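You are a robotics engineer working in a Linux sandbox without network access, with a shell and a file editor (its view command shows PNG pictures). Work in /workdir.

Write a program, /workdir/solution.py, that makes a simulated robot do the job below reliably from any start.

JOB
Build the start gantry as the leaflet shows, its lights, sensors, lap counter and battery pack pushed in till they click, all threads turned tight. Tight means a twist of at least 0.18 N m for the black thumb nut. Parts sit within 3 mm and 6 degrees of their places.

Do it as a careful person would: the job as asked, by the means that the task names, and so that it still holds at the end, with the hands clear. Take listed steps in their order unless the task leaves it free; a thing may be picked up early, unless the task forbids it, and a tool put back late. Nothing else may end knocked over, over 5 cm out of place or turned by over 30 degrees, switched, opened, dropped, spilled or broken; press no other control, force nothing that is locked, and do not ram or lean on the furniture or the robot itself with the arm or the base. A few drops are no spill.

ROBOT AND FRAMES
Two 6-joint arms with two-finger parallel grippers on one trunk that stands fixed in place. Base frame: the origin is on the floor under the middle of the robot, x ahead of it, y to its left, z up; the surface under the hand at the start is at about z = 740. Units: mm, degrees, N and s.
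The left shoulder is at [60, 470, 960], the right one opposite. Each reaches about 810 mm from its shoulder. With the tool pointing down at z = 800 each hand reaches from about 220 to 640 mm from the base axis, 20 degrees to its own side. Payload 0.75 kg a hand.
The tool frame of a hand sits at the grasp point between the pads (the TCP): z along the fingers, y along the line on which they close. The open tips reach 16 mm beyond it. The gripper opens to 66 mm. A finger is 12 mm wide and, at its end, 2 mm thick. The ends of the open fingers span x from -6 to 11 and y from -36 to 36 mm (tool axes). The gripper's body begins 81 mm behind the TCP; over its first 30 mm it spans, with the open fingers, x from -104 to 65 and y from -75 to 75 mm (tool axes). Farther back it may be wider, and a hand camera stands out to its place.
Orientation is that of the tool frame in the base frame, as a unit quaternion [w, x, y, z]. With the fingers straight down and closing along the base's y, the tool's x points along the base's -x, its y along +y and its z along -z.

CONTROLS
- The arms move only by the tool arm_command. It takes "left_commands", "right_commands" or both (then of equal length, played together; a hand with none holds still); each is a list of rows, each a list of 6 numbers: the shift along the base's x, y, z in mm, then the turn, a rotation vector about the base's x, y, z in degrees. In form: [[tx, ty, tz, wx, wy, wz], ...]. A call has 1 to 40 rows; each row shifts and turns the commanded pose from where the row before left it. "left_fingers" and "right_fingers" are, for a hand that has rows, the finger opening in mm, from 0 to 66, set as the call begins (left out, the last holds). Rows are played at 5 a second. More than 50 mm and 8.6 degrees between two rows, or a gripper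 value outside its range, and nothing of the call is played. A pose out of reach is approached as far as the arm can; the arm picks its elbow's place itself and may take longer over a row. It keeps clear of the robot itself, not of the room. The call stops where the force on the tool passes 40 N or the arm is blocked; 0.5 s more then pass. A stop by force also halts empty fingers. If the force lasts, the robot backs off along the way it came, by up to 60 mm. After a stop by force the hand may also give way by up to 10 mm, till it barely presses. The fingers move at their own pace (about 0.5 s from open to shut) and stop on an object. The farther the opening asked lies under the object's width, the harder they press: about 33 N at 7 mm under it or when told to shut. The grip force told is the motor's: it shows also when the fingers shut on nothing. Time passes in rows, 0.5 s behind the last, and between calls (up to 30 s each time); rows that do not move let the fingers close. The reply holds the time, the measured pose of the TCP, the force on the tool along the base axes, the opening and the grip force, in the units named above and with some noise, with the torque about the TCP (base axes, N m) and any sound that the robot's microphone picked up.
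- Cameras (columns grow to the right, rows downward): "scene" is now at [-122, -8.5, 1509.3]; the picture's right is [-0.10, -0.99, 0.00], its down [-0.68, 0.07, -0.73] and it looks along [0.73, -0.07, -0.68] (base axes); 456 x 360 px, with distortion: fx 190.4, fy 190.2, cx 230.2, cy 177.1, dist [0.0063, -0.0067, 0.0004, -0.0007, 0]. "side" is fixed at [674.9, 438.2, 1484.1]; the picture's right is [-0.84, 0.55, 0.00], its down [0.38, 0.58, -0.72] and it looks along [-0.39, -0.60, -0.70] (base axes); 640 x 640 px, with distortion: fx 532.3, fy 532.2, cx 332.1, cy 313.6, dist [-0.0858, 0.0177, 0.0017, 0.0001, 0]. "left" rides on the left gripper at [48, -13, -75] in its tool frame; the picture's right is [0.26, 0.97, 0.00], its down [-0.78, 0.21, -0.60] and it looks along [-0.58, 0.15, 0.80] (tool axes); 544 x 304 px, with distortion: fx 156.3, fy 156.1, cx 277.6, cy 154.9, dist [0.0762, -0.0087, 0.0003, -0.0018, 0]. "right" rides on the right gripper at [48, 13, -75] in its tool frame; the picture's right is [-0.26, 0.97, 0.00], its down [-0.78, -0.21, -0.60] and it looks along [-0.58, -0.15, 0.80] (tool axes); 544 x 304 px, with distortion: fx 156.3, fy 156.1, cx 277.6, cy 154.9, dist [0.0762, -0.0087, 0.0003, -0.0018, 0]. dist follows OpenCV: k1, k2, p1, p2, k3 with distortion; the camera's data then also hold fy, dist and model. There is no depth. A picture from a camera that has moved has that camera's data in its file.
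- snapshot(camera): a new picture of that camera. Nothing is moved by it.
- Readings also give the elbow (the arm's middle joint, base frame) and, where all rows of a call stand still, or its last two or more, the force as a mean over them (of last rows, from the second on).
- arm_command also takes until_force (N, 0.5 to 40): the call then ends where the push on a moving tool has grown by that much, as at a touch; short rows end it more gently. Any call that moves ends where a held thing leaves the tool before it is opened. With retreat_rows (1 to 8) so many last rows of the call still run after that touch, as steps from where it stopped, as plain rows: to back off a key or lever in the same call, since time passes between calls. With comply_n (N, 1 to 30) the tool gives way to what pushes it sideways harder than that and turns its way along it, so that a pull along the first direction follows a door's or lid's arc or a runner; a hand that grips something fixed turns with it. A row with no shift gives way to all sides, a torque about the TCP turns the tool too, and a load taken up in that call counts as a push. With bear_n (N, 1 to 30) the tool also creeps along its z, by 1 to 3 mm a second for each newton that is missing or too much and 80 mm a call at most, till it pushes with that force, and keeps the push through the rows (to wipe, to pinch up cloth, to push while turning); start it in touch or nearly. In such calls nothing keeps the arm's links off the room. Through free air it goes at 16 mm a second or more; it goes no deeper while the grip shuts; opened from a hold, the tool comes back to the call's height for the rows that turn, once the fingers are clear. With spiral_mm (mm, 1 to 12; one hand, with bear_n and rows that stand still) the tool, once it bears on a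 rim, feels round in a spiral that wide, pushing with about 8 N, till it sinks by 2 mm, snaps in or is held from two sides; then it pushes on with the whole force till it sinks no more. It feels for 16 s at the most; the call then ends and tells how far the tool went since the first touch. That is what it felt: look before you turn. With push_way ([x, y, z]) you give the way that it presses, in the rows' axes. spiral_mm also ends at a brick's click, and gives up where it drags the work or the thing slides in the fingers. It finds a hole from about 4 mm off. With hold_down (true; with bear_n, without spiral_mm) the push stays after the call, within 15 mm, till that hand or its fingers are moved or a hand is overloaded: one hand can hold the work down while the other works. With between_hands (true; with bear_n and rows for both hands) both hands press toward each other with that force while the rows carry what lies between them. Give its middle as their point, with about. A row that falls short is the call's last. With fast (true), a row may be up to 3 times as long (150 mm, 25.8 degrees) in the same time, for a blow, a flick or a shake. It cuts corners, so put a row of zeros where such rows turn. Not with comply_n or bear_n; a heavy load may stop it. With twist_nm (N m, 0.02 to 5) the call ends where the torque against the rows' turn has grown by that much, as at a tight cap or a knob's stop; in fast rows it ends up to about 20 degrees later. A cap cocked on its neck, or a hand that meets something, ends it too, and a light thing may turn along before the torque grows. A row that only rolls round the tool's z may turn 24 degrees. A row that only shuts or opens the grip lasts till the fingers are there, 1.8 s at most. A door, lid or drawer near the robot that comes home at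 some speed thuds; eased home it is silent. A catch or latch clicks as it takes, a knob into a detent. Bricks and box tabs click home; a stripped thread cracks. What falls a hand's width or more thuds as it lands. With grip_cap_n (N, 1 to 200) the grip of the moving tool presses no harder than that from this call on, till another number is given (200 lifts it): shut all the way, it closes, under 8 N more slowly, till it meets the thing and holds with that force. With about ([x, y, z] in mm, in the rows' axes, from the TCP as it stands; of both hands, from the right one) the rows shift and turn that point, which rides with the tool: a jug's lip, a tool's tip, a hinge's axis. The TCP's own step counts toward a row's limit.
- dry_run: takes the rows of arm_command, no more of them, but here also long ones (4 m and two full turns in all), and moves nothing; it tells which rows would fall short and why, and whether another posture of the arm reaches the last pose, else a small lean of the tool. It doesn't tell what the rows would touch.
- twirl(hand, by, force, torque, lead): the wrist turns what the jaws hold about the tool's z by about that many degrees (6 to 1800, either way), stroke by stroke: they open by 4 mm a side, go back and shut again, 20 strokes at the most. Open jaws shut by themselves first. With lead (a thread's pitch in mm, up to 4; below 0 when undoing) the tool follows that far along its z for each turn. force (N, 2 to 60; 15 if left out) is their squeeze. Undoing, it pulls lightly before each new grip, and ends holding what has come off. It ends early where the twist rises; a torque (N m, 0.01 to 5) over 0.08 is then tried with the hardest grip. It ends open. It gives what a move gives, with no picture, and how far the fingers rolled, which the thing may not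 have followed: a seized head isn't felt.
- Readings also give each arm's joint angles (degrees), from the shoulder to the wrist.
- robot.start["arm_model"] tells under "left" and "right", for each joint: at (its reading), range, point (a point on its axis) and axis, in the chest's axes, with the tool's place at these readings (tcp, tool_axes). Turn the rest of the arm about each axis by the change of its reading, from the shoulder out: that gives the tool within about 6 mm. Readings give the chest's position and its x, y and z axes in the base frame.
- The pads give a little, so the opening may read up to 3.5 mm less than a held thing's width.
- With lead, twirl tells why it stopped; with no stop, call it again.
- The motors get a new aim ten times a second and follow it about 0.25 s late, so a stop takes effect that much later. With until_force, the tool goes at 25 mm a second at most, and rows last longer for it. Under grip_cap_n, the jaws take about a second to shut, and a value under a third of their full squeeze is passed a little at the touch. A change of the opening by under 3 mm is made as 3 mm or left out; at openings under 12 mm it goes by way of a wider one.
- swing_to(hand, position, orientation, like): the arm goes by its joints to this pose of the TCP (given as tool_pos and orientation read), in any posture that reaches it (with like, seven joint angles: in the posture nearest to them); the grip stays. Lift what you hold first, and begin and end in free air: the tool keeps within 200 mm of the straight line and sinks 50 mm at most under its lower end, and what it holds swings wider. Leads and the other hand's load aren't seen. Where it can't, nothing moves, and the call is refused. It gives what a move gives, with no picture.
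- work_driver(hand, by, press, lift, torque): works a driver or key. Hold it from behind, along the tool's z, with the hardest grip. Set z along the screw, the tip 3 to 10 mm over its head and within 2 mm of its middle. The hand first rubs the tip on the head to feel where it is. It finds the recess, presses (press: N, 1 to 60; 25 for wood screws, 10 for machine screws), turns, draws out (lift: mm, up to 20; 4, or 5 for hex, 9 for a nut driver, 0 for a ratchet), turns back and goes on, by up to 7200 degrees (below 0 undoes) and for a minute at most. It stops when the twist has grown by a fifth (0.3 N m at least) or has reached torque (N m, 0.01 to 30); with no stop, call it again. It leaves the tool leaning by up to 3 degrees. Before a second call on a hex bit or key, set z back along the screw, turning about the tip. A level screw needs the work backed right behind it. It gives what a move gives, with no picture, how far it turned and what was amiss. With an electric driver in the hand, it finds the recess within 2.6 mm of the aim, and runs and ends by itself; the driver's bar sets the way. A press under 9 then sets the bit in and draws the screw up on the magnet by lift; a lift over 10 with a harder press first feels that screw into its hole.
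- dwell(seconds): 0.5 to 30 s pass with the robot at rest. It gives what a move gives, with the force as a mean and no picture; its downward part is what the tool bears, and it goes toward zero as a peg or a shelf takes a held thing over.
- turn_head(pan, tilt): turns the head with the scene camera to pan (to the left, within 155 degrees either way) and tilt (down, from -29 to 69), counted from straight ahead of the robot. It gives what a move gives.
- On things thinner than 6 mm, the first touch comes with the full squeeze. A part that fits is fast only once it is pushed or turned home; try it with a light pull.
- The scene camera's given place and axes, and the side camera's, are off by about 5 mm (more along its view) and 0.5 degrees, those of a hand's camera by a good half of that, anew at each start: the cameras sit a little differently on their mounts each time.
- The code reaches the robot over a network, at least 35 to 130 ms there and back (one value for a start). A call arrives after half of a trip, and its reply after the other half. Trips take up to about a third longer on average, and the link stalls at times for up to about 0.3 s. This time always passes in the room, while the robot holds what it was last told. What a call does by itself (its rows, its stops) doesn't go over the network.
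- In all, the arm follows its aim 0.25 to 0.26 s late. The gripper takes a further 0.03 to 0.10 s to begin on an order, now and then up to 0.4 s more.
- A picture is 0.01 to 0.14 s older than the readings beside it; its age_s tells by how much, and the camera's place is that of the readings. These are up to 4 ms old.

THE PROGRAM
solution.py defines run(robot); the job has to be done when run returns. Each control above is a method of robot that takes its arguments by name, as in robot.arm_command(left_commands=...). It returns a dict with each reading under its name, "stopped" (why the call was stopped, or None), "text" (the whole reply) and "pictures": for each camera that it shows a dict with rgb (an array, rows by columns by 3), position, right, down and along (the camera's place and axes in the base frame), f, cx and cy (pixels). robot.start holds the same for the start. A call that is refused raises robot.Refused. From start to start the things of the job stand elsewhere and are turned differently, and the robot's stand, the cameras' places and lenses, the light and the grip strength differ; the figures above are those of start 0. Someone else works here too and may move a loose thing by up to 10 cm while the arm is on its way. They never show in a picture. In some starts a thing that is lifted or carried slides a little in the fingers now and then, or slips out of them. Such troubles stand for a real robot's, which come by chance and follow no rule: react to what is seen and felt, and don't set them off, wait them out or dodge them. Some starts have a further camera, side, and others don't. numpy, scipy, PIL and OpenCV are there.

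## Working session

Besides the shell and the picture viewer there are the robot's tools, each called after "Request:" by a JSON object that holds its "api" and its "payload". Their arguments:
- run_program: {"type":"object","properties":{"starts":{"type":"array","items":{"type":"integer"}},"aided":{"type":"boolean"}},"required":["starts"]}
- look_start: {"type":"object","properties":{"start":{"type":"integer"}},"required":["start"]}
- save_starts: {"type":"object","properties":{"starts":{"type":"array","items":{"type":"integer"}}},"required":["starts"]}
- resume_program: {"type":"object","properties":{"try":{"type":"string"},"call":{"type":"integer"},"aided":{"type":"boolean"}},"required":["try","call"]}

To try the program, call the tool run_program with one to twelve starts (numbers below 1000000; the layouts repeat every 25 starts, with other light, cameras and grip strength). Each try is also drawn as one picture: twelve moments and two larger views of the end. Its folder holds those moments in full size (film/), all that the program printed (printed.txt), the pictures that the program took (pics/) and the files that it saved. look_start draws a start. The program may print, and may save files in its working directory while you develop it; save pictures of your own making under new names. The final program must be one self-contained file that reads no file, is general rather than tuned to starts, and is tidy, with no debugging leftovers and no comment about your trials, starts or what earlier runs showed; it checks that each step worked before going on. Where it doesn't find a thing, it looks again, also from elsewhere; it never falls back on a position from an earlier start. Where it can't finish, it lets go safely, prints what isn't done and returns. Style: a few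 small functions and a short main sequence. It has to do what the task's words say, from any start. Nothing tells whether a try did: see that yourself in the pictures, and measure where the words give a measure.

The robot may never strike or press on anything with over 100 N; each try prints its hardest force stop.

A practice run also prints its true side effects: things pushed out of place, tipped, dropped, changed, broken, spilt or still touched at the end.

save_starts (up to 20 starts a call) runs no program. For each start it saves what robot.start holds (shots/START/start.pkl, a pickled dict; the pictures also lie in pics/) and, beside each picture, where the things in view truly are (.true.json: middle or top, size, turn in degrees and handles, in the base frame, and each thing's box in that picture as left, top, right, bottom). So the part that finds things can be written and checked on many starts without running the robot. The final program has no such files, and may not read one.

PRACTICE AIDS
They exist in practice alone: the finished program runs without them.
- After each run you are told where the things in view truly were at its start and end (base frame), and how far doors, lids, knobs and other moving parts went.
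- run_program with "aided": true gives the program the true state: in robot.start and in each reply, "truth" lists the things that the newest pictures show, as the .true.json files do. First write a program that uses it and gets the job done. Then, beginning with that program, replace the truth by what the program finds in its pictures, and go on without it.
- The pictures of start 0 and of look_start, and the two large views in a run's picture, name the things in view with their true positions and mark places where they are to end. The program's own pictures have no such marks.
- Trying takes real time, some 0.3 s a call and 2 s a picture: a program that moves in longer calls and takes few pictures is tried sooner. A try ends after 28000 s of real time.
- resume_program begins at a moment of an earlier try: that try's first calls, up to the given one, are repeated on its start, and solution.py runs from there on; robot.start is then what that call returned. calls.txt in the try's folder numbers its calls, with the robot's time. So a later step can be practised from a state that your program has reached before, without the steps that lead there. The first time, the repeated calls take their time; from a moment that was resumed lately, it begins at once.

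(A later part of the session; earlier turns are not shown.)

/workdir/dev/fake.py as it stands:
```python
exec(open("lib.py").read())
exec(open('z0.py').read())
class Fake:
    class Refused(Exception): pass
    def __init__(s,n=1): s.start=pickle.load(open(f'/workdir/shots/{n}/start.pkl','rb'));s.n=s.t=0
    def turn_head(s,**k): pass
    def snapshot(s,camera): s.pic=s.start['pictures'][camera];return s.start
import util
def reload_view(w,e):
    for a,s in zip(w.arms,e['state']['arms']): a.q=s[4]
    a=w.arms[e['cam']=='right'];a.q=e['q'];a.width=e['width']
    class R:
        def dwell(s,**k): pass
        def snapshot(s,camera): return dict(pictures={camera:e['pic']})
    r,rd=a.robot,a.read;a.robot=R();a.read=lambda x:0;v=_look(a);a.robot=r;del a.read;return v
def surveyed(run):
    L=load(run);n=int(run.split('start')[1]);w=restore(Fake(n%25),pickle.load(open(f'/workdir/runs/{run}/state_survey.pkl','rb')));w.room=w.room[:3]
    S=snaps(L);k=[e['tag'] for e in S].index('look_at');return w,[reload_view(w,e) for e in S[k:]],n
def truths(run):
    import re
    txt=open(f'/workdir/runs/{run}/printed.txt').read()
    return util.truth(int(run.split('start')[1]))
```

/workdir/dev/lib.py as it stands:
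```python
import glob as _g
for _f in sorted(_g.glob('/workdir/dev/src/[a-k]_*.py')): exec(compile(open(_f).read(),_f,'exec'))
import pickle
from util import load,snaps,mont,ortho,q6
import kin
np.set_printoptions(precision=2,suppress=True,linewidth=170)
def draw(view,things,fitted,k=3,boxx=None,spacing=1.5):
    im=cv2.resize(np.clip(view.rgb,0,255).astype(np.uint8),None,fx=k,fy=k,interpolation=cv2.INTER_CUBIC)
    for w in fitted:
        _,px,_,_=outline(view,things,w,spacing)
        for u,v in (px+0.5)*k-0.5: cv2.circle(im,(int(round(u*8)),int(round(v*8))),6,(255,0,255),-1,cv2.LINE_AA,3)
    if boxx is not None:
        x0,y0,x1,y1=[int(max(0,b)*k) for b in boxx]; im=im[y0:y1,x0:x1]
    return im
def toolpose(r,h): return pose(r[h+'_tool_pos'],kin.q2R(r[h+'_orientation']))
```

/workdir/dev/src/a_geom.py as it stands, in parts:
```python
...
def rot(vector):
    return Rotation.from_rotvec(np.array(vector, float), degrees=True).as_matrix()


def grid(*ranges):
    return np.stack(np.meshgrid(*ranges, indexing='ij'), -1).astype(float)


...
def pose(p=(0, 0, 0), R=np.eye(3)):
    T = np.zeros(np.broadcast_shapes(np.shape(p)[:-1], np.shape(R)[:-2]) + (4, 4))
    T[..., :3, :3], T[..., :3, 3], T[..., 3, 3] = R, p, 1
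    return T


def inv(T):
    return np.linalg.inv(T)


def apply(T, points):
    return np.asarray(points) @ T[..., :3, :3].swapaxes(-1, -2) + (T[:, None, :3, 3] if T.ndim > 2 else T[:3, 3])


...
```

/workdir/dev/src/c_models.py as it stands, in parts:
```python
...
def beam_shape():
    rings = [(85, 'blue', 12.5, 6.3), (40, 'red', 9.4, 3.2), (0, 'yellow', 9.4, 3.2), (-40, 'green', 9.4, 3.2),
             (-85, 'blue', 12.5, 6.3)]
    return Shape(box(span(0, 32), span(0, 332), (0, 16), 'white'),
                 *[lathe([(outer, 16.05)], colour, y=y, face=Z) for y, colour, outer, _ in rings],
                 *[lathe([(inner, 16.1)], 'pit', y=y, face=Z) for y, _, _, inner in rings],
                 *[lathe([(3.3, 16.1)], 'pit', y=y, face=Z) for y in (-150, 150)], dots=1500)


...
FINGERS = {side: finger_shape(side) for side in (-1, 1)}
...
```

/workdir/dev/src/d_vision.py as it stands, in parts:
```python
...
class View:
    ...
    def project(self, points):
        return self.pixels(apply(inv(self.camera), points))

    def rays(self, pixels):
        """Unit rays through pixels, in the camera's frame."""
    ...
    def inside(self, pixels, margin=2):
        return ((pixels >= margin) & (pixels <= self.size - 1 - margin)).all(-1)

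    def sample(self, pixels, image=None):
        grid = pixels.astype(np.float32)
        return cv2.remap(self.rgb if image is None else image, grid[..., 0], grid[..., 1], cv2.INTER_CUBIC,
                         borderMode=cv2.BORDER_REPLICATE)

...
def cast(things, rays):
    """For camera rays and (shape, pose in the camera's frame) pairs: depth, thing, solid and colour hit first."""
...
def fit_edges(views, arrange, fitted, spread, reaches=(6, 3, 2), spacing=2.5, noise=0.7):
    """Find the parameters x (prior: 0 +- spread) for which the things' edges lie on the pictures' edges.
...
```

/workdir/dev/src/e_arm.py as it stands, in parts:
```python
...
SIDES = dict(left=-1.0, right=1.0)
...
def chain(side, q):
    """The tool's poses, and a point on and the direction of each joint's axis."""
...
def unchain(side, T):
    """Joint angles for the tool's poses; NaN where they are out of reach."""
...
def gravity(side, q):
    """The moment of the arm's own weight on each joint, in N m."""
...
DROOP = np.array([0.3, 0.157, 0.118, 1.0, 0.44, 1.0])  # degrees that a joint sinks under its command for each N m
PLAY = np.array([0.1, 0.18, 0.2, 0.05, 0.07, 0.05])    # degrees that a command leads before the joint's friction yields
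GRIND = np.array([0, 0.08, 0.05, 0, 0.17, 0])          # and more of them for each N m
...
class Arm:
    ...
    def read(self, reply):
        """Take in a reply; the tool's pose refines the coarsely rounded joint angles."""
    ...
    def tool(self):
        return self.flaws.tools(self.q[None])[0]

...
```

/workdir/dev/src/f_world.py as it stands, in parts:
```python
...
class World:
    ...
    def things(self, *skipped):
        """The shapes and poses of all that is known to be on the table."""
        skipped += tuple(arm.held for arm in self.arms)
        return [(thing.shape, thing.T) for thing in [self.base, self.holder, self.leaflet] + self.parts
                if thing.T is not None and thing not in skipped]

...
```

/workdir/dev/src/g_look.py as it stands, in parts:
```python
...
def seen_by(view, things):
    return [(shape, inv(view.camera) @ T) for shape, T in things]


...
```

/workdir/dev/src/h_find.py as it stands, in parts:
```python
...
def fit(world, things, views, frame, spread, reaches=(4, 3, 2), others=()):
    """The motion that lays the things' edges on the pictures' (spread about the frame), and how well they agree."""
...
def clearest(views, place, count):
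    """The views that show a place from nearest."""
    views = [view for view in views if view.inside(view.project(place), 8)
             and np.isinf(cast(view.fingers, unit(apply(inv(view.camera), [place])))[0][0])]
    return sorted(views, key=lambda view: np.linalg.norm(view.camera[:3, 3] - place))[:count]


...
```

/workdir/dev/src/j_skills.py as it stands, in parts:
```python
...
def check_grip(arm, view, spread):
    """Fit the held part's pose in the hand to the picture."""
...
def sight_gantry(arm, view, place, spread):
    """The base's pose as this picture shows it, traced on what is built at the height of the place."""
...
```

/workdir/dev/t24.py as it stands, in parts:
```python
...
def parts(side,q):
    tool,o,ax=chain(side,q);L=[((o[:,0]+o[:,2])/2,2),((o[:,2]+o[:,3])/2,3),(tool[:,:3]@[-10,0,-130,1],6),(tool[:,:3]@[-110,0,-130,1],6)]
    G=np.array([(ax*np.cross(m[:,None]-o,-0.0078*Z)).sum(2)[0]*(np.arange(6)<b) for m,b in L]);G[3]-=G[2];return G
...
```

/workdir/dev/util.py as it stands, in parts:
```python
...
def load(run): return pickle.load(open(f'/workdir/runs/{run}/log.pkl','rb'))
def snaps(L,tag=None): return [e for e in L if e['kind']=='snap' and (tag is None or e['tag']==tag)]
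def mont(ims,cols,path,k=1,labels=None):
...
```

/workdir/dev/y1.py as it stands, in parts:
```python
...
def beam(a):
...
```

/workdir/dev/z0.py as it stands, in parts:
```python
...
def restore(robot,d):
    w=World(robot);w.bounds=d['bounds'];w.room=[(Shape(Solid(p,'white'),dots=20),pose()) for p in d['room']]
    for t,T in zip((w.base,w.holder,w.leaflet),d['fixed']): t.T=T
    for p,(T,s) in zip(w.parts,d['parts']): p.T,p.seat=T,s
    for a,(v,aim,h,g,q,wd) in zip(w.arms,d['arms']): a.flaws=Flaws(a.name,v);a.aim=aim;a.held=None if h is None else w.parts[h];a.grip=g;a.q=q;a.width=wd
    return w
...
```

View /workdir/v/a.png

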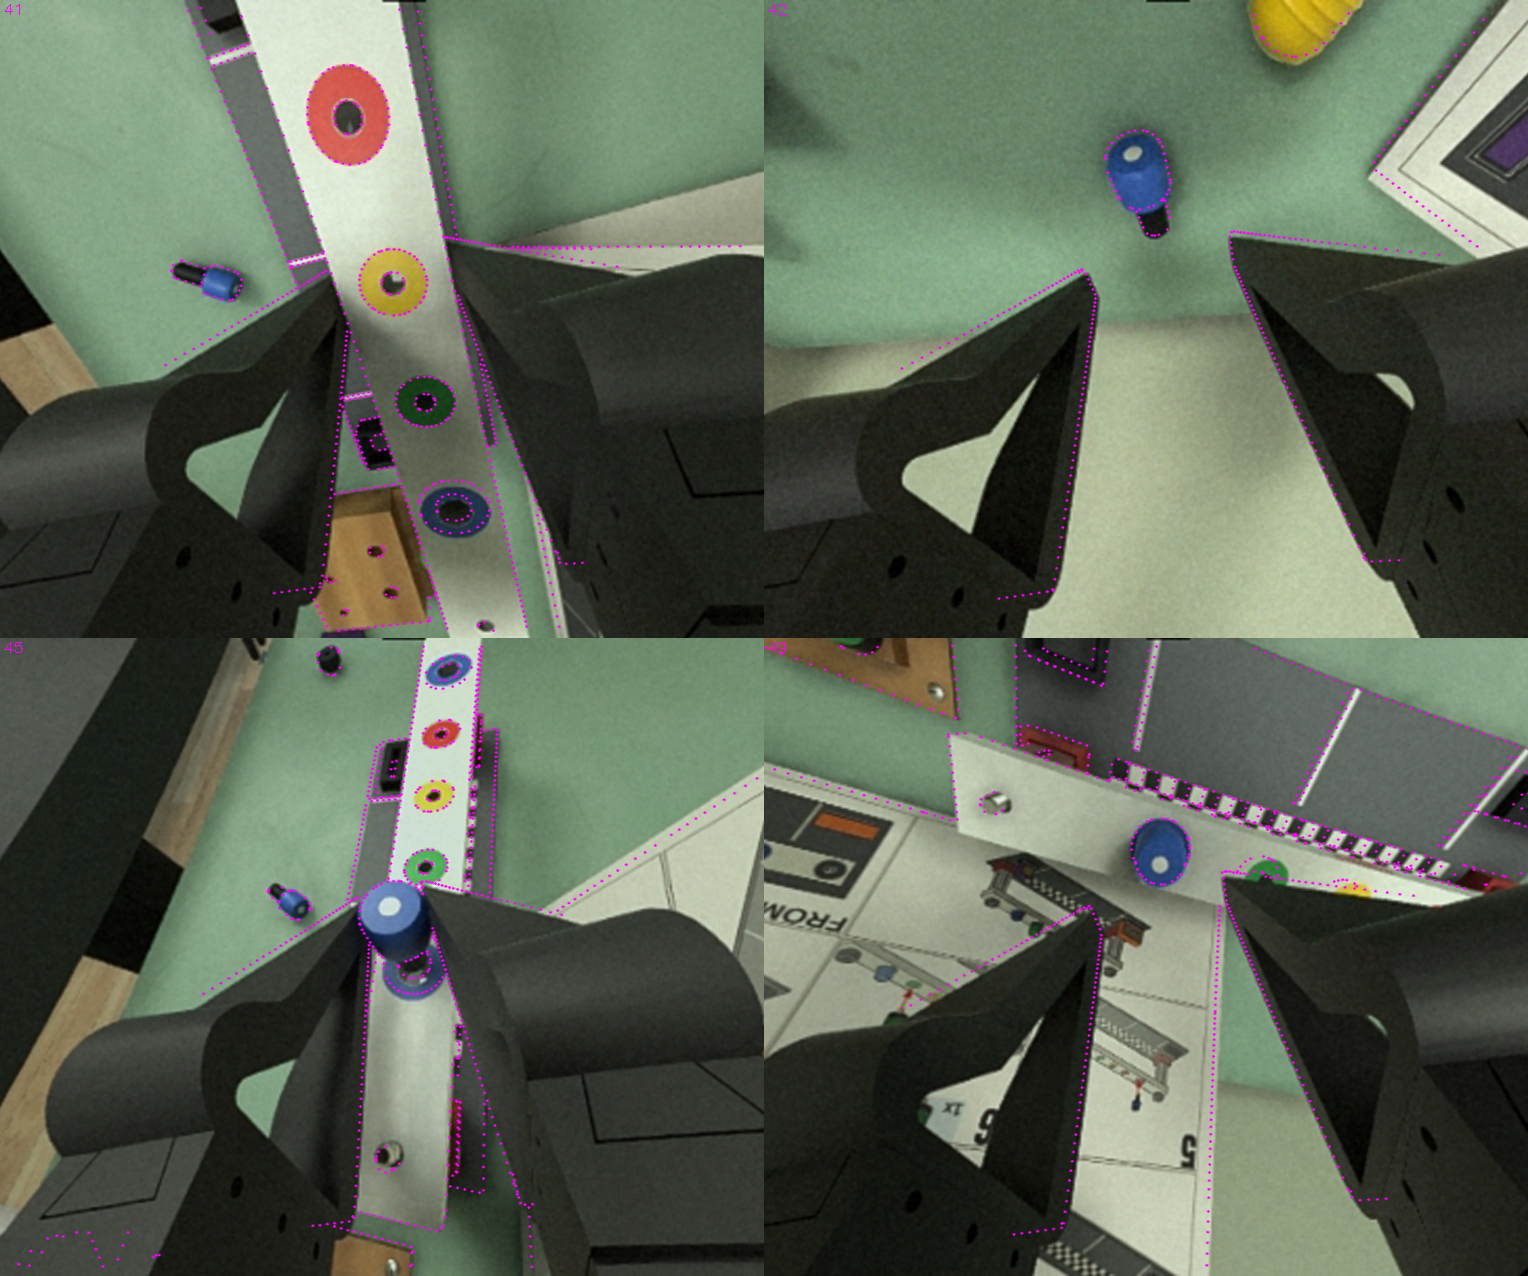

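```bash
cd /workdir/dev; cat > t41.py <<'E'
exec(open("fake.py").read())
import sys
for run in sys.argv[1:]:
    w,V,n=surveyed("019_start"+run);w2=restore(Fake(n%25),pickle.load(open(f'/workdir/runs/019_start{run}/state_found.pkl','rb')));beam=w2.parts[0];R=[]
    T0=beam.T
    for v in clearest(V,T0[:3,3],6):
        beam.T=T0;m,ag=fit(w2,[beam],[v],T0,[3,3,1,.5,.5,1],(4,3,2));T=m@T0;row=[]
        for y,c in[(85,'blue'),(40,'red'),(0,'yellow'),(-40,'green'),(-85,'blue'),(150,'pit'),(-150,'pit')]:
            g=grid(np.arange(-15,15.1,.5),y+np.arange(-18,18.1,.5)*(.6 if c=='pit' else 1),16)[:,:,0];px=v.project(apply(T,g.reshape(-1,3))).reshape(*g.shape[:2],2)
            hid=np.isfinite(cast(v.fingers,v.rays(px[::4,::4].reshape(-1,2)))[0]).any()
            if not v.inside(px).all() or hid: row+=[np.nan]*2;continue
            im=v.sample(px).sum(2) if c=='pit' else v.sample(px)[...,0 if c in('blue','green') else 2]
            bg=np.percentile(im,85);wt=np.clip((bg-im)/(bg-np.percentile(im,1 if c=='pit' else 15))*3-1,0,1);wt[:4]=wt[-4:]=0
            row+=[(wt*g[...,1]).sum()/wt.sum(),np.sqrt(wt.sum()*.25*(.6 if c=='pit' else 1)/np.pi)]
        R.append(row)
    R=np.array(R);print(run,np.nanmedian(R[:,::2],0),np.nanmedian(R[:,1::2],0))
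E
python t41.py 100 101 102 103 104 105 107 109 111 112 113 116 2>&1 | grep -v -i warn
```

```text
  R=np.array(R);print(run,np.nanmedian(R[:,::2],0),np.nanmedian(R[:,1::2],0))
100 [  87.57   39.73    0.01  -39.91  -87.66  150.03 -149.83] [12.19  9.4   9.59  9.42 12.19  3.25  3.16]
101 [  87.9    39.89    0.03  -40.14  -88.34  149.73 -150.6 ] [12.05  9.27  9.6   9.39 12.05  3.21  3.07]
102 [  88.04   40.02   -0.03  -39.85  -87.84  149.86 -149.89] [12.42  9.52  9.71  9.36 12.1   3.29  3.1 ]
103 [ 86.93  39.81  -0.06 -39.61 -87.26 149.98    nan] [12.08  9.34  9.53  9.37 12.09  3.09   nan]
104 [  87.38   39.77   -0.25  -39.76  -87.23  148.77 -149.86] [12.01  9.25  9.48  9.31 11.97  3.09  3.11]
105 [  88.01   39.93    0.04  -39.53  -88.01  149.66 -149.51] [12.19  9.25  9.6   9.3  12.2   3.25  3.02]
107 [  87.85   39.93    0.09  -39.92  -87.63  149.9  -149.76] [12.15  9.36  9.59  9.51 12.33  3.13  3.33]
109 [  87.43   39.99   -0.02  -40.01  -87.94     nan -149.92] [12.08  9.4   9.51  9.49 12.29   nan  3.11]
111 [  87.64   39.93    0.18  -39.66  -87.74  149.59 -149.69] [12.11  9.31  9.52  9.39 12.14  3.06  3.1 ]
112 [  88.01   39.9     0.12  -39.89  -88.17     nan -150.35] [12.28  9.36  9.63  9.53 12.46   nan  3.19]
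113 [  88.     40.02    0.04  -39.9   -87.85  149.76 -149.78] [12.26  9.35  9.6   9.42 12.17  3.22  3.08]
116 [  87.95   39.99    0.14  -39.97  -87.9   149.87 -149.75] [12.36  9.58  9.7   9.48 12.31  3.19  3.03]
```

```bash
cd /workdir/runs/020_start104; ls -la --time-style=full-iso . | head -20; head -5 calls.txt; sed -n '215,280p' calls.txt | cut -c1-90; ls pics | head -4
```

```text
total 26016
drwxr-xr-x  4 agent agent     4096 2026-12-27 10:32:03.771078413 +0000 .
drwxr-xr-x 40 agent agent     4096 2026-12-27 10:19:21.519085823 +0000 ..
-rw-r--r--  1 agent agent     6050 1970-01-01 00:00:00.000000000 +0000 calls.txt
drwxr-xr-x  2 agent agent     4096 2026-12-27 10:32:03.659078414 +0000 film
-rw-r--r--  1 agent agent  1062994 1970-01-01 00:00:00.000000000 +0000 film.png
-rw-r--r--  1 agent agent 25440731 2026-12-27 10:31:40.555078639 +0000 log.pkl
drwxr-xr-x  2 agent agent     4096 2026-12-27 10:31:19.382259700 +0000 pics
-rw-r--r--  1 agent agent     6762 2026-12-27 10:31:40.563078639 +0000 printed.txt
-rw-r--r--  1 agent agent    78237 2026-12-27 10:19:21.525994684 +0000 solution.py
-rw-r--r--  1 agent agent     5060 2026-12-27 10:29:00.730880732 +0000 state_beam.pkl
-rw-r--r--  1 agent agent     4265 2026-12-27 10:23:15.047763519 +0000 state_found.pkl
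1 0.9 s swing_to
2 6.1 s arm_command
3 6.9 s swing_to
4 9.5 s arm_command
5 10.6 s turn_head
215 445.7 s arm_command
216 447.3 s arm_command
217 449.1 s arm_command
218 452.6 s arm_command
219 454.6 s arm_command
220 459.0 s arm_command
221 460.1 s dwell
222 460.1 s snapshot
223 461.3 s arm_command
224 462.2 s arm_command
225 464.6 s arm_command
226 467.0 s arm_command
227 469.7 s arm_command
228 471.5 s arm_command
229 473.5 s arm_command
230 476.6 s arm_command
231 483.4 s arm_command
232 485.0 s arm_command
233 486.0 s dwell
234 486.1 s snapshot
235 488.9 s arm_command
236 491.2 s arm_command
237 493.6 s arm_command
238 494.6 s dwell
239 494.7 s snapshot
240 497.4 s arm_command
241 499.7 s arm_command
242 502.1 s arm_command
243 503.1 s dwell
244 503.2 s snapshot
245 506.7 s arm_command
246 509.3 s arm_command
247 511.7 s arm_command
248 514.0 s arm_command
249 515.1 s dwell
250 515.1 s snapshot
251 517.9 s arm_command
252 520.3 s arm_command
253 522.7 s arm_command
254 523.7 s dwell
255 523.8 s snapshot
256 527.4 s arm_command
257 529.9 s arm_command
258 531.0 s dwell
259 531.0 s snapshot
260 534.4 s arm_command
261 536.1 s arm_command
262 537.9 s arm_command
263 539.8 s arm_command
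264 541.4 s arm_command
265 546.5 s arm_command
266 547.6 s dwell
267 547.6 s snapshot
268 549.7 s arm_command
269 552.1 s arm_command
270 554.5 s arm_command
271 556.0 s arm_command
272 557.2 s arm_command
273 558.3 s arm_command
274 559.5 s arm_command
275 560.6 s arm_command
276 561.8 s arm_command
277 563.0 s arm_command
278 563.7 s arm_command
000_left.json
000_left.png
000_right.json
000_right.png
```

```bash
cd /workdir/dev; cat > crop.py <<'E'
"""crop.py RUN r idx...: enlarged crops round the TCP, plain and overlaid"""
exec(open("fake.py").read())
import sys
run=sys.argv[1];r=int(sys.argv[2]);S=snaps(load(run));n=int(run.split('start')[1]);ims=[];lab=[]
def NOTE(*a): pass
for i in map(int,sys.argv[3:]):
    e=S[i];w=restore(Fake(n%25),e['state']);v=reload_view(w,e);a=w.arms[e['cam']=='right'];th=[]
    if a.held: check_grip(a,v,[2,.4,2,1,4,1]);th=[(a.held.shape,a.held.T)];c=v.project(apply(a.held.T,a.held.shape.middle))
    else: c=v.project(a.tool[:3,3]-35*Z)
    if e['tag'] in('insert','press','screw'):
        try: B=sight_gantry(a,v,a.tool[:3,3]-20*Z,[4,4,2,.5,.5,1.5])
        except Trouble: B=w.base.T
        w.base.T=B
        for p in w.parts:
            if p.seat is not None: p.T=B@p.seat
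    sc=seen_by(v,th+w.things())+v.fingers;k=max(2,round(190/r));b=(c[0]-r,c[1]-r,c[0]+r,c[1]+r)
    ims+=[draw(v,sc,[],k,b),draw(v,sc,range(len(sc)),k,b,1.5)];lab+=[i,'']
mont(ims,4,'../v/a.png',labels=lab)
E
sed -i "s/(85, 'blue', 12.5, 6.3)/(88, 'blue', 12.3, 6.3)/; s/(-85, 'blue', 12.5, 6.3)/(-88, 'blue', 12.3, 6.3)/" src/c_models.py; python crop.py 020_start104 45 43 45 49 42
```

```text
(no output)
```

View /workdir/v/a.png

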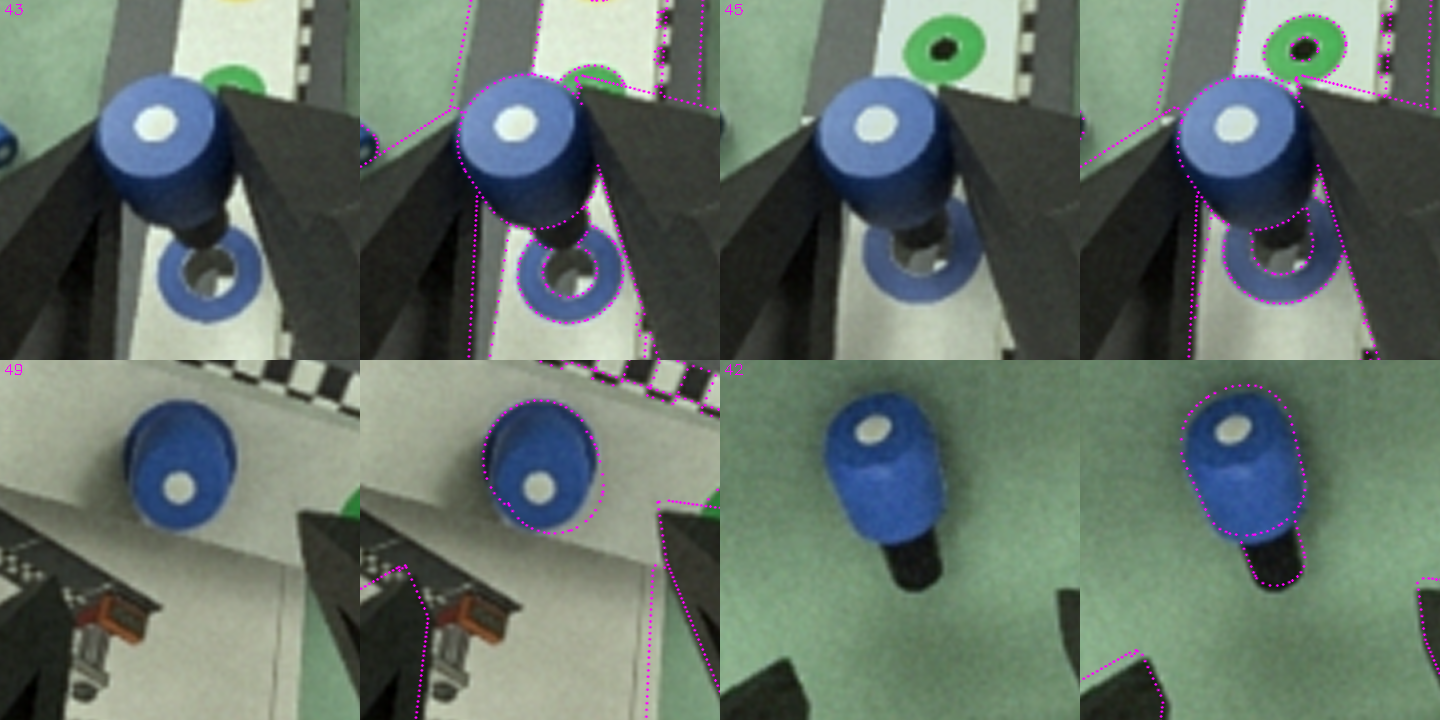

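```bash
cd /workdir/dev; cat > t42.py <<'E'
exec(open("fake.py").read())
import sys
R={'left':[],'right':[]}
for run in sys.argv[1:]:
    n=int(run);L=load('019_start'+run);w=restore(Fake(n%25),pickle.load(open(f'/workdir/runs/019_start{run}/state_survey.pkl','rb')))
    for a in w.arms:
        V=[reload_view(w,e) for e in snaps(L) if e['cam']==a.name and e['tag']=='look_at'][:5]
        if not V: continue
        M=inv(a.flaws.mount);F=pose([5,0,16])
        x,c,cnt=fit_edges(V,lambda x:[[(FINGERS[s],M@F@pose(x[:3],rot(x[3:6]))@inv(F)@pose(s*(67+x[6])/2*Y)) for s in(-1,1)]]*len(V),[0,1],[3,3,3,1,1,1,.01],(5,3,2),2)
        R[a.name].append(np.r_[x[:6],a.flaws.values[15:]]);print(run,a.name,x[:6],cnt[:,1],np.sqrt(np.diag(c))[:3],a.flaws.values[15:18])
for k,v in R.items(): print(k,np.mean(v,0),np.std(v,0))
E
python t42.py 100 101 102 103 104 105 107 109 111 112 113 116
```

```text
100 left [-1.69  0.58 -0.34 -0.09 -0.27 -0.14] [0.94 0.85] [0.03 0.02 0.05] [0.96 1.13 1.43]
100 right [-2.13  0.26  0.61  0.28 -0.36 -0.12] [0.75 0.86] [0.04 0.03 0.06] [-2.71 -0.13 -6.54]
101 left [-1.73  0.48  0.46 -0.08 -0.21  0.05] [0.9  0.77] [0.04 0.02 0.07] [0.81 3.5  3.03]
101 right [-1.98  0.17  0.82  0.38 -0.16 -0.1 ] [0.83 0.86] [0.04 0.03 0.07] [ 2.16  3.57 -2.67]
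102 left [-1.9   0.06  0.94 -0.08 -0.24  0.02] [0.91 0.81] [0.04 0.02 0.06] [4.12 1.48 0.34]
102 right [-1.83  0.03  0.07  0.37 -0.03 -0.07] [0.93 0.9 ] [0.03 0.02 0.05] [3.33 2.94 5.88]
103 left [-1.69  0.52 -0.9  -0.17 -0.21 -0.23] [0.93 0.86] [0.03 0.02 0.05] [0.79 1.57 1.63]
103 right [-1.96 -0.13  0.86  0.19 -0.32  0.17] [0.87 0.91] [0.04 0.03 0.06] [ 1.54 -0.87  0.1 ]
104 left [-2.11  0.39  0.18 -0.17 -0.3   0.36] [0.92 0.78] [0.04 0.03 0.08] [-0.39  0.11 -1.57]
104 right [-2.39 -0.24  1.45  0.05 -0.25 -0.18] [0.85 0.91] [0.04 0.03 0.05] [-1.3   1.17 -4.18]
105 left [-1.63  0.15 -0.28 -0.26 -0.4   0.  ] [0.91 0.83] [0.04 0.02 0.06] [-0.56  0.01 -1.73]
105 right [-2.1   0.06  0.49  0.34 -0.38  0.17] [0.86 0.85] [0.05 0.03 0.08] [ 2.64 -0.55 -6.4 ]
107 left [-1.97  0.17  0.4  -0.13 -0.35  0.19] [0.91 0.8 ] [0.04 0.02 0.06] [2.23 0.15 0.43]
107 right [-2.01 -0.01  0.45  0.41 -0.44 -0.08] [0.89 0.86] [0.05 0.03 0.07] [ 1.9  -2.14 -8.49]
109 left [-1.98  0.35  1.36 -0.15 -0.23  0.26] [0.92 0.82] [0.04 0.02 0.06] [ 0.56  0.38 -0.42]
109 right [-1.87  0.23  0.12  0.35 -0.36 -0.25] [0.87 0.89] [0.04 0.03 0.07] [ 0.52 -0.2  -4.9 ]
111 left [-1.61  0.27 -0.85 -0.23 -0.47  0.11] [0.91 0.79] [0.04 0.03 0.07] [-1.58 -1.41 -5.04]
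111 right [-1.83  0.25  0.52  0.4  -0.16 -0.14] [0.92 0.91] [0.04 0.02 0.05] [1.83 0.58 2.1 ]
112 left [-1.91  0.34  0.61 -0.21 -0.43  0.01] [0.93 0.83] [0.04 0.03 0.06] [-0.54 -3.4  -2.74]
112 right [-2.07  0.06  0.8   0.3  -0.23 -0.13] [0.85 0.91] [0.04 0.02 0.07] [ 1.51  1.47 -2.83]
113 left [-2.12  0.48  0.99 -0.21 -0.25  0.25] [0.93 0.86] [0.04 0.02 0.07] [-2.92 -0.84 -0.22]
113 right [-1.86  0.12  0.18  0.34 -0.09 -0.14] [0.95 0.89] [0.04 0.02 0.05] [1.33 1.53 3.7 ]
116 left [-2.18  0.42  1.64 -0.12 -0.27  0.34] [0.94 0.84] [0.04 0.02 0.06] [ 1.48  0.28 -1.69]
116 right [-2.24 -0.14  1.12  0.22 -0.36 -0.16] [0.87 0.9 ] [0.05 0.03 0.06] [ 1.35 -1.39 -4.48]
left [-1.88  0.35  0.35 -0.16 -0.3   0.1   0.41  0.25 -0.55 -0.21  0.08  0.05] [0.19 0.15 0.79 0.06 0.08 0.18 1.74 1.63 2.08 0.19 0.17 0.15]
right [-2.02  0.06  0.62  0.3  -0.26 -0.09  1.18  0.5  -2.39 -0.14 -0.06 -0.06] [0.17 0.16 0.4  0.1  0.12 0.12 1.6  1.64 4.25 0.15 0.18 0.12]
```

```bash
cd /workdir/dev; cat > t43.py <<'E'
exec(open("fake.py").read())
import sys
L=load(sys.argv[1]);a,b=int(sys.argv[2]),int(sys.argv[3])
for e in L:
    if e['kind']=='cmd' and a<=e['call']<=b and e['aim'] is not None:
        s=SIDES[e['arm']];qc=unchain(s,e['aim'][None])[0];g=gravity(s,e['q'][None])[0]
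        print(e['call'],e['n'],'moved',(e['q']-e['q0']).round(2),'lead',(qc-e['q']+DROOP*g).round(2),'tcp',(chain(s,e['q'])[0][0][:3,3]-chain(s,e['q0'])[0][0][:3,3]).round(1))
    elif e['kind']=='snap' and 'last' in dir() and a<=last<=b: print('snap',(e['q']-lq).round(2))
    if e['kind']=='cmd': last=e['call'];lq=e['q']
print(PLAY+GRIND*np.abs(g))
E
python t43.py 020_start104 112 137; python t43.py 020_start104 235 257
```

```text
112 7 moved [ 0.07 -4.06 -1.6  -1.18  5.58  1.71] lead [-0.07 -0.91 -0.59  0.03  0.26  0.28] tcp [-0.5  0.4 42.9]
113 40 moved [   8.07   -0.06   -4.51  -13.8     3.86 -126.78] lead [ 0.19 -0.66 -0.31 -0.43  0.33  0.38] tcp [-16.3 -32.6  19.2]
114 39 moved [   7.57   -0.44   -4.06  -13.52    4.35 -116.4 ] lead [ 0.18 -0.89 -0.36 -0.02 -0.25 -0.09] tcp [-13.9 -28.7  30.2]
115 4 moved [ 0.03  2.2   3.57 -0.69 -6.19  1.51] lead [ 0.05  0.71  0.47 -0.09 -0.68  0.16] tcp [ -0.3  -0.9 -37.3]
snap [ 0.    0.02  0.02  0.   -0.    0.  ]
118 9 moved [-0.15  1.17  1.7   0.21 -3.3  -0.09] lead [-0.08  0.95  0.13 -0.02 -0.18 -0.  ] tcp [ -0.7  -0.3 -18.9]
119 9 moved [-0.02  0.4  -0.51 -0.1   0.4  -0.29] lead [-0.13  0.69  0.41  0.11 -0.67  0.23] tcp [ 0.9  0.  -1.2]
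120 9 moved [-0.11 -0.47  0.42  0.56 -0.71  0.05] lead [-0.07  0.97  0.18 -0.36 -0.31  0.35] tcp [-0.1 -1.2  2.2]
snap [-0.    0.03  0.   -0.02  0.01  0.  ]
123 9 moved [ 0.    0.16 -0.18 -0.35  0.42  0.04] lead [-0.09  0.74  0.41  0.03 -0.81  0.26] tcp [ 0.5  1.3 -0.5]
124 9 moved [ 0.   -0.2   0.2   0.02 -0.62  0.09] lead [-0.06  0.91  0.28 -0.03 -0.47  0.26] tcp [ 0.6 -1.3  1.1]
125 9 moved [-0.    0.19 -0.26 -0.4   0.38  0.49] lead [-0.04  0.85  0.46  0.33 -0.62 -0.23] tcp [ 0.9  1.  -0.3]
snap [ 0.02  0.01  0.06 -0.03 -0.04 -0.03]
128 9 moved [ 0.09  0.15 -0.42 -0.1   0.47  0.01] lead [-0.01  0.79  0.72  0.13 -0.93  0.15] tcp [ 0.1 -0.6  0.7]
129 9 moved [ 0.   -0.11  0.49  0.25 -0.33 -0.07] lead [ 0.04  0.82  0.62  0.02 -0.96  0.11] tcp [-1.6  0.5 -1.6]
130 9 moved [ 0.01  0.14 -0.07 -0.14 -0.09 -0.05] lead [ 0.07  0.7   0.62  0.1  -0.89  0.13] tcp [ 0.5 -0.1 -0.9]
snap [ 0.    0.01  0.04 -0.   -0.02  0.  ]
133 12 moved [ 0.1   2.14  1.23 -0.38 -3.48  1.1 ] lead [-0.03  0.91  0.39 -0.08 -0.68 -0.02] tcp [ -1.4  -1.3 -25.1]
134 4 moved [ 0.    0.07  0.03  0.   -0.07  0.01] lead [-0.03  0.84  0.35 -0.08 -0.6  -0.02] tcp [-0.1  0.  -0.8]
135 6 moved [-0.04 -2.85 -1.98  0.99  5.28 -1.88] lead [ 0.03 -1.12  0.18 -0.21 -0.75  0.54] tcp [-0.1  0.9 34.7]
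136 1 moved [ 0.01 -0.47  0.03 -0.29 -0.41  0.11] lead [ 0.02 -0.65  0.15  0.08 -0.33  0.42] tcp [ 1.9 -1.3  4.8]
137 4 moved [-0.04 -3.1  -3.45  0.99  6.72 -2.  ] lead [ 0.04 -0.87 -0.3  -0.16 -0.27  0.33] tcp [-0.5  1.1 44.7]
[0.1  0.81 0.37 0.05 0.08 0.05]
235 9 moved [-0.08  2.22  0.29  0.86 -0.37 -1.71] lead [ 0.15  0.89  0.06 -0.15 -0.12  0.44] tcp [ -1.6  -0.2 -18.2]
236 9 moved [-0.01  0.32 -0.55 -0.29  0.11  0.6 ] lead [ 0.32  0.69  0.33 -0.06 -0.24  0.34] tcp [ 1.5  0.  -0.9]
237 9 moved [ 0.1  -0.31  0.28 -0.18 -0.22  0.2 ] lead [ 0.33  0.86  0.24  0.19 -0.1   0.06] tcp [-0.9  0.1  0.6]
snap [-0.    0.05  0.01  0.05  0.01  0.02]
240 9 moved [ 0.03 -0.25  0.26 -0.03 -0.22 -0.6 ] lead [ 0.41  0.75  0.28  0.02 -0.37  0.13] tcp [-0.4 -0.1  0.6]
241 9 moved [ 0.19 -0.01  0.05  0.19 -0.33 -0.39] lead [ 0.36  0.76  0.27 -0.05 -0.21  0.29] tcp [-0.   1.6 -0.2]
242 9 moved [ 0.   -0.05 -0.05 -0.22  0.02  0.39] lead [ 0.32  0.82  0.31  0.11 -0.12  0.  ] tcp [-0.1 -0.3  0.2]
snap [ 0.01  0.01  0.02 -0.01  0.   -0.01]
245 13 moved [-0.46  1.38 -0.33  2.71 -0.07 -2.23] lead [ 0.77  2.68  0.73 -1.52 -1.38 -1.03] tcp [ 5.7  1.8 -3.7]
246 10 moved [ 0.4  -1.11  0.03 -2.44  0.44  1.83] lead [ 0.35  0.58  0.56 -0.04 -0.37  0.4 ] tcp [-5.1 -1.3  4. ]
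247 9 moved [-0.01 -0.39  0.56 -0.09 -0.29  0.09] lead [ 0.34  0.79  0.29  0.03 -0.2   0.46] tcp [-1.2 -0.9  0.2]
248 9 moved [-0.01  0.24 -0.41 -0.3   0.14  0.5 ] lead [ 0.34  0.69  0.52  0.39 -0.22  0.  ] tcp [ 0.8 -0.1 -0.8]
snap [ 0.    0.05 -0.03 -0.    0.05 -0.01]
251 9 moved [-0.02  0.16 -0.01  0.63  0.23 -0.78] lead [ 0.42  0.56  0.74  0.36 -0.62  0.02] tcp [-0.   1.   0.6]
252 9 moved [ 0.02 -0.03  0.29  0.61 -0.28 -0.61] lead [ 0.48  0.43  0.82  0.11 -0.72  0.22] tcp [0.2 0.9 0.1]
253 9 moved [ 0.06 -0.29  0.29 -0.53 -0.44  0.5 ] lead [ 0.46  0.63  0.58  0.46 -0.34 -0.14] tcp [-0.5 -0.9 -0.8]
snap [ 0.01  0.03 -0.01  0.01  0.03 -0.02]
256 13 moved [-0.53  1.32 -0.16  3.11 -0.08 -2.38] lead [ 0.98  2.63  0.84 -1.56 -1.61 -1.1 ] tcp [ 6.   1.7 -3. ]
257 10 moved [ 0.45 -1.23  0.06 -2.74  0.24  2.2 ] lead [ 0.42  0.71  0.62  0.34 -0.32  0.09] tcp [-5.3 -1.4  3.8]
snap [ 0.   -0.01  0.04 -0.01 -0.05 -0.01]
[0.1  0.77 0.34 0.05 0.11 0.05]
```

```bash
cd /workdir; ls; ls dev dev/src; wc -l dev/src/*; cat dev/build.sh
```

```text
__pycache__
dev
kin0.py
pics
runs
shots
solution.py
start0
up.py
v
dev:
all30.sh
build.sh
cal.pkl
cal2.pkl
crop.py
dims.py
dims2.py
e2.py
e3.py
fake.py
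found.pkl
head.py
kin.py
lib.py
ov.py
sh.py
src
t1.py
t10.py
t11.py
t12.py
t13.py
t14.py
t15.py
t16.py
t17.py
t18.py
t19.py
t2.py
t20.py
t21.py
t22.py
t23.py
t24.py
t25.py
t26.py
t27.py
t28.py
t29.py
t3.py
t30.py
t31.py
t32.py
t33.py
t34.py
t35.py
t36.py
t37.py
t38.py
t4.py
t40.py
t41.py
t42.py
t43.py
t5.py
t6.py
t7.py
t8.py
t9.py
util.py
x0.py
x1.py
y0.py
y1.py
y2.py
y3.py
y4.py
yz.py
z0.py
z1.py
z2.py

dev/src:
a_geom.py
b_shapes.py
c_models.py
d_vision.py
e_arm.py
f_world.py
g_look.py
h_find.py
i_plan.py
j_skills.py
   75 dev/src/a_geom.py
  107 dev/src/b_shapes.py
   98 dev/src/c_models.py
  231 dev/src/d_vision.py
  159 dev/src/e_arm.py
  171 dev/src/f_world.py
  142 dev/src/g_look.py
  160 dev/src/h_find.py
  120 dev/src/i_plan.py
  188 dev/src/j_skills.py
 1451 total
#!/bin/bash
# build.sh [experiment files...]
cd /workdir/dev; cat src/[a-k]_*.py "$@" > ../solution.py; python -m py_compile ../solution.py
```

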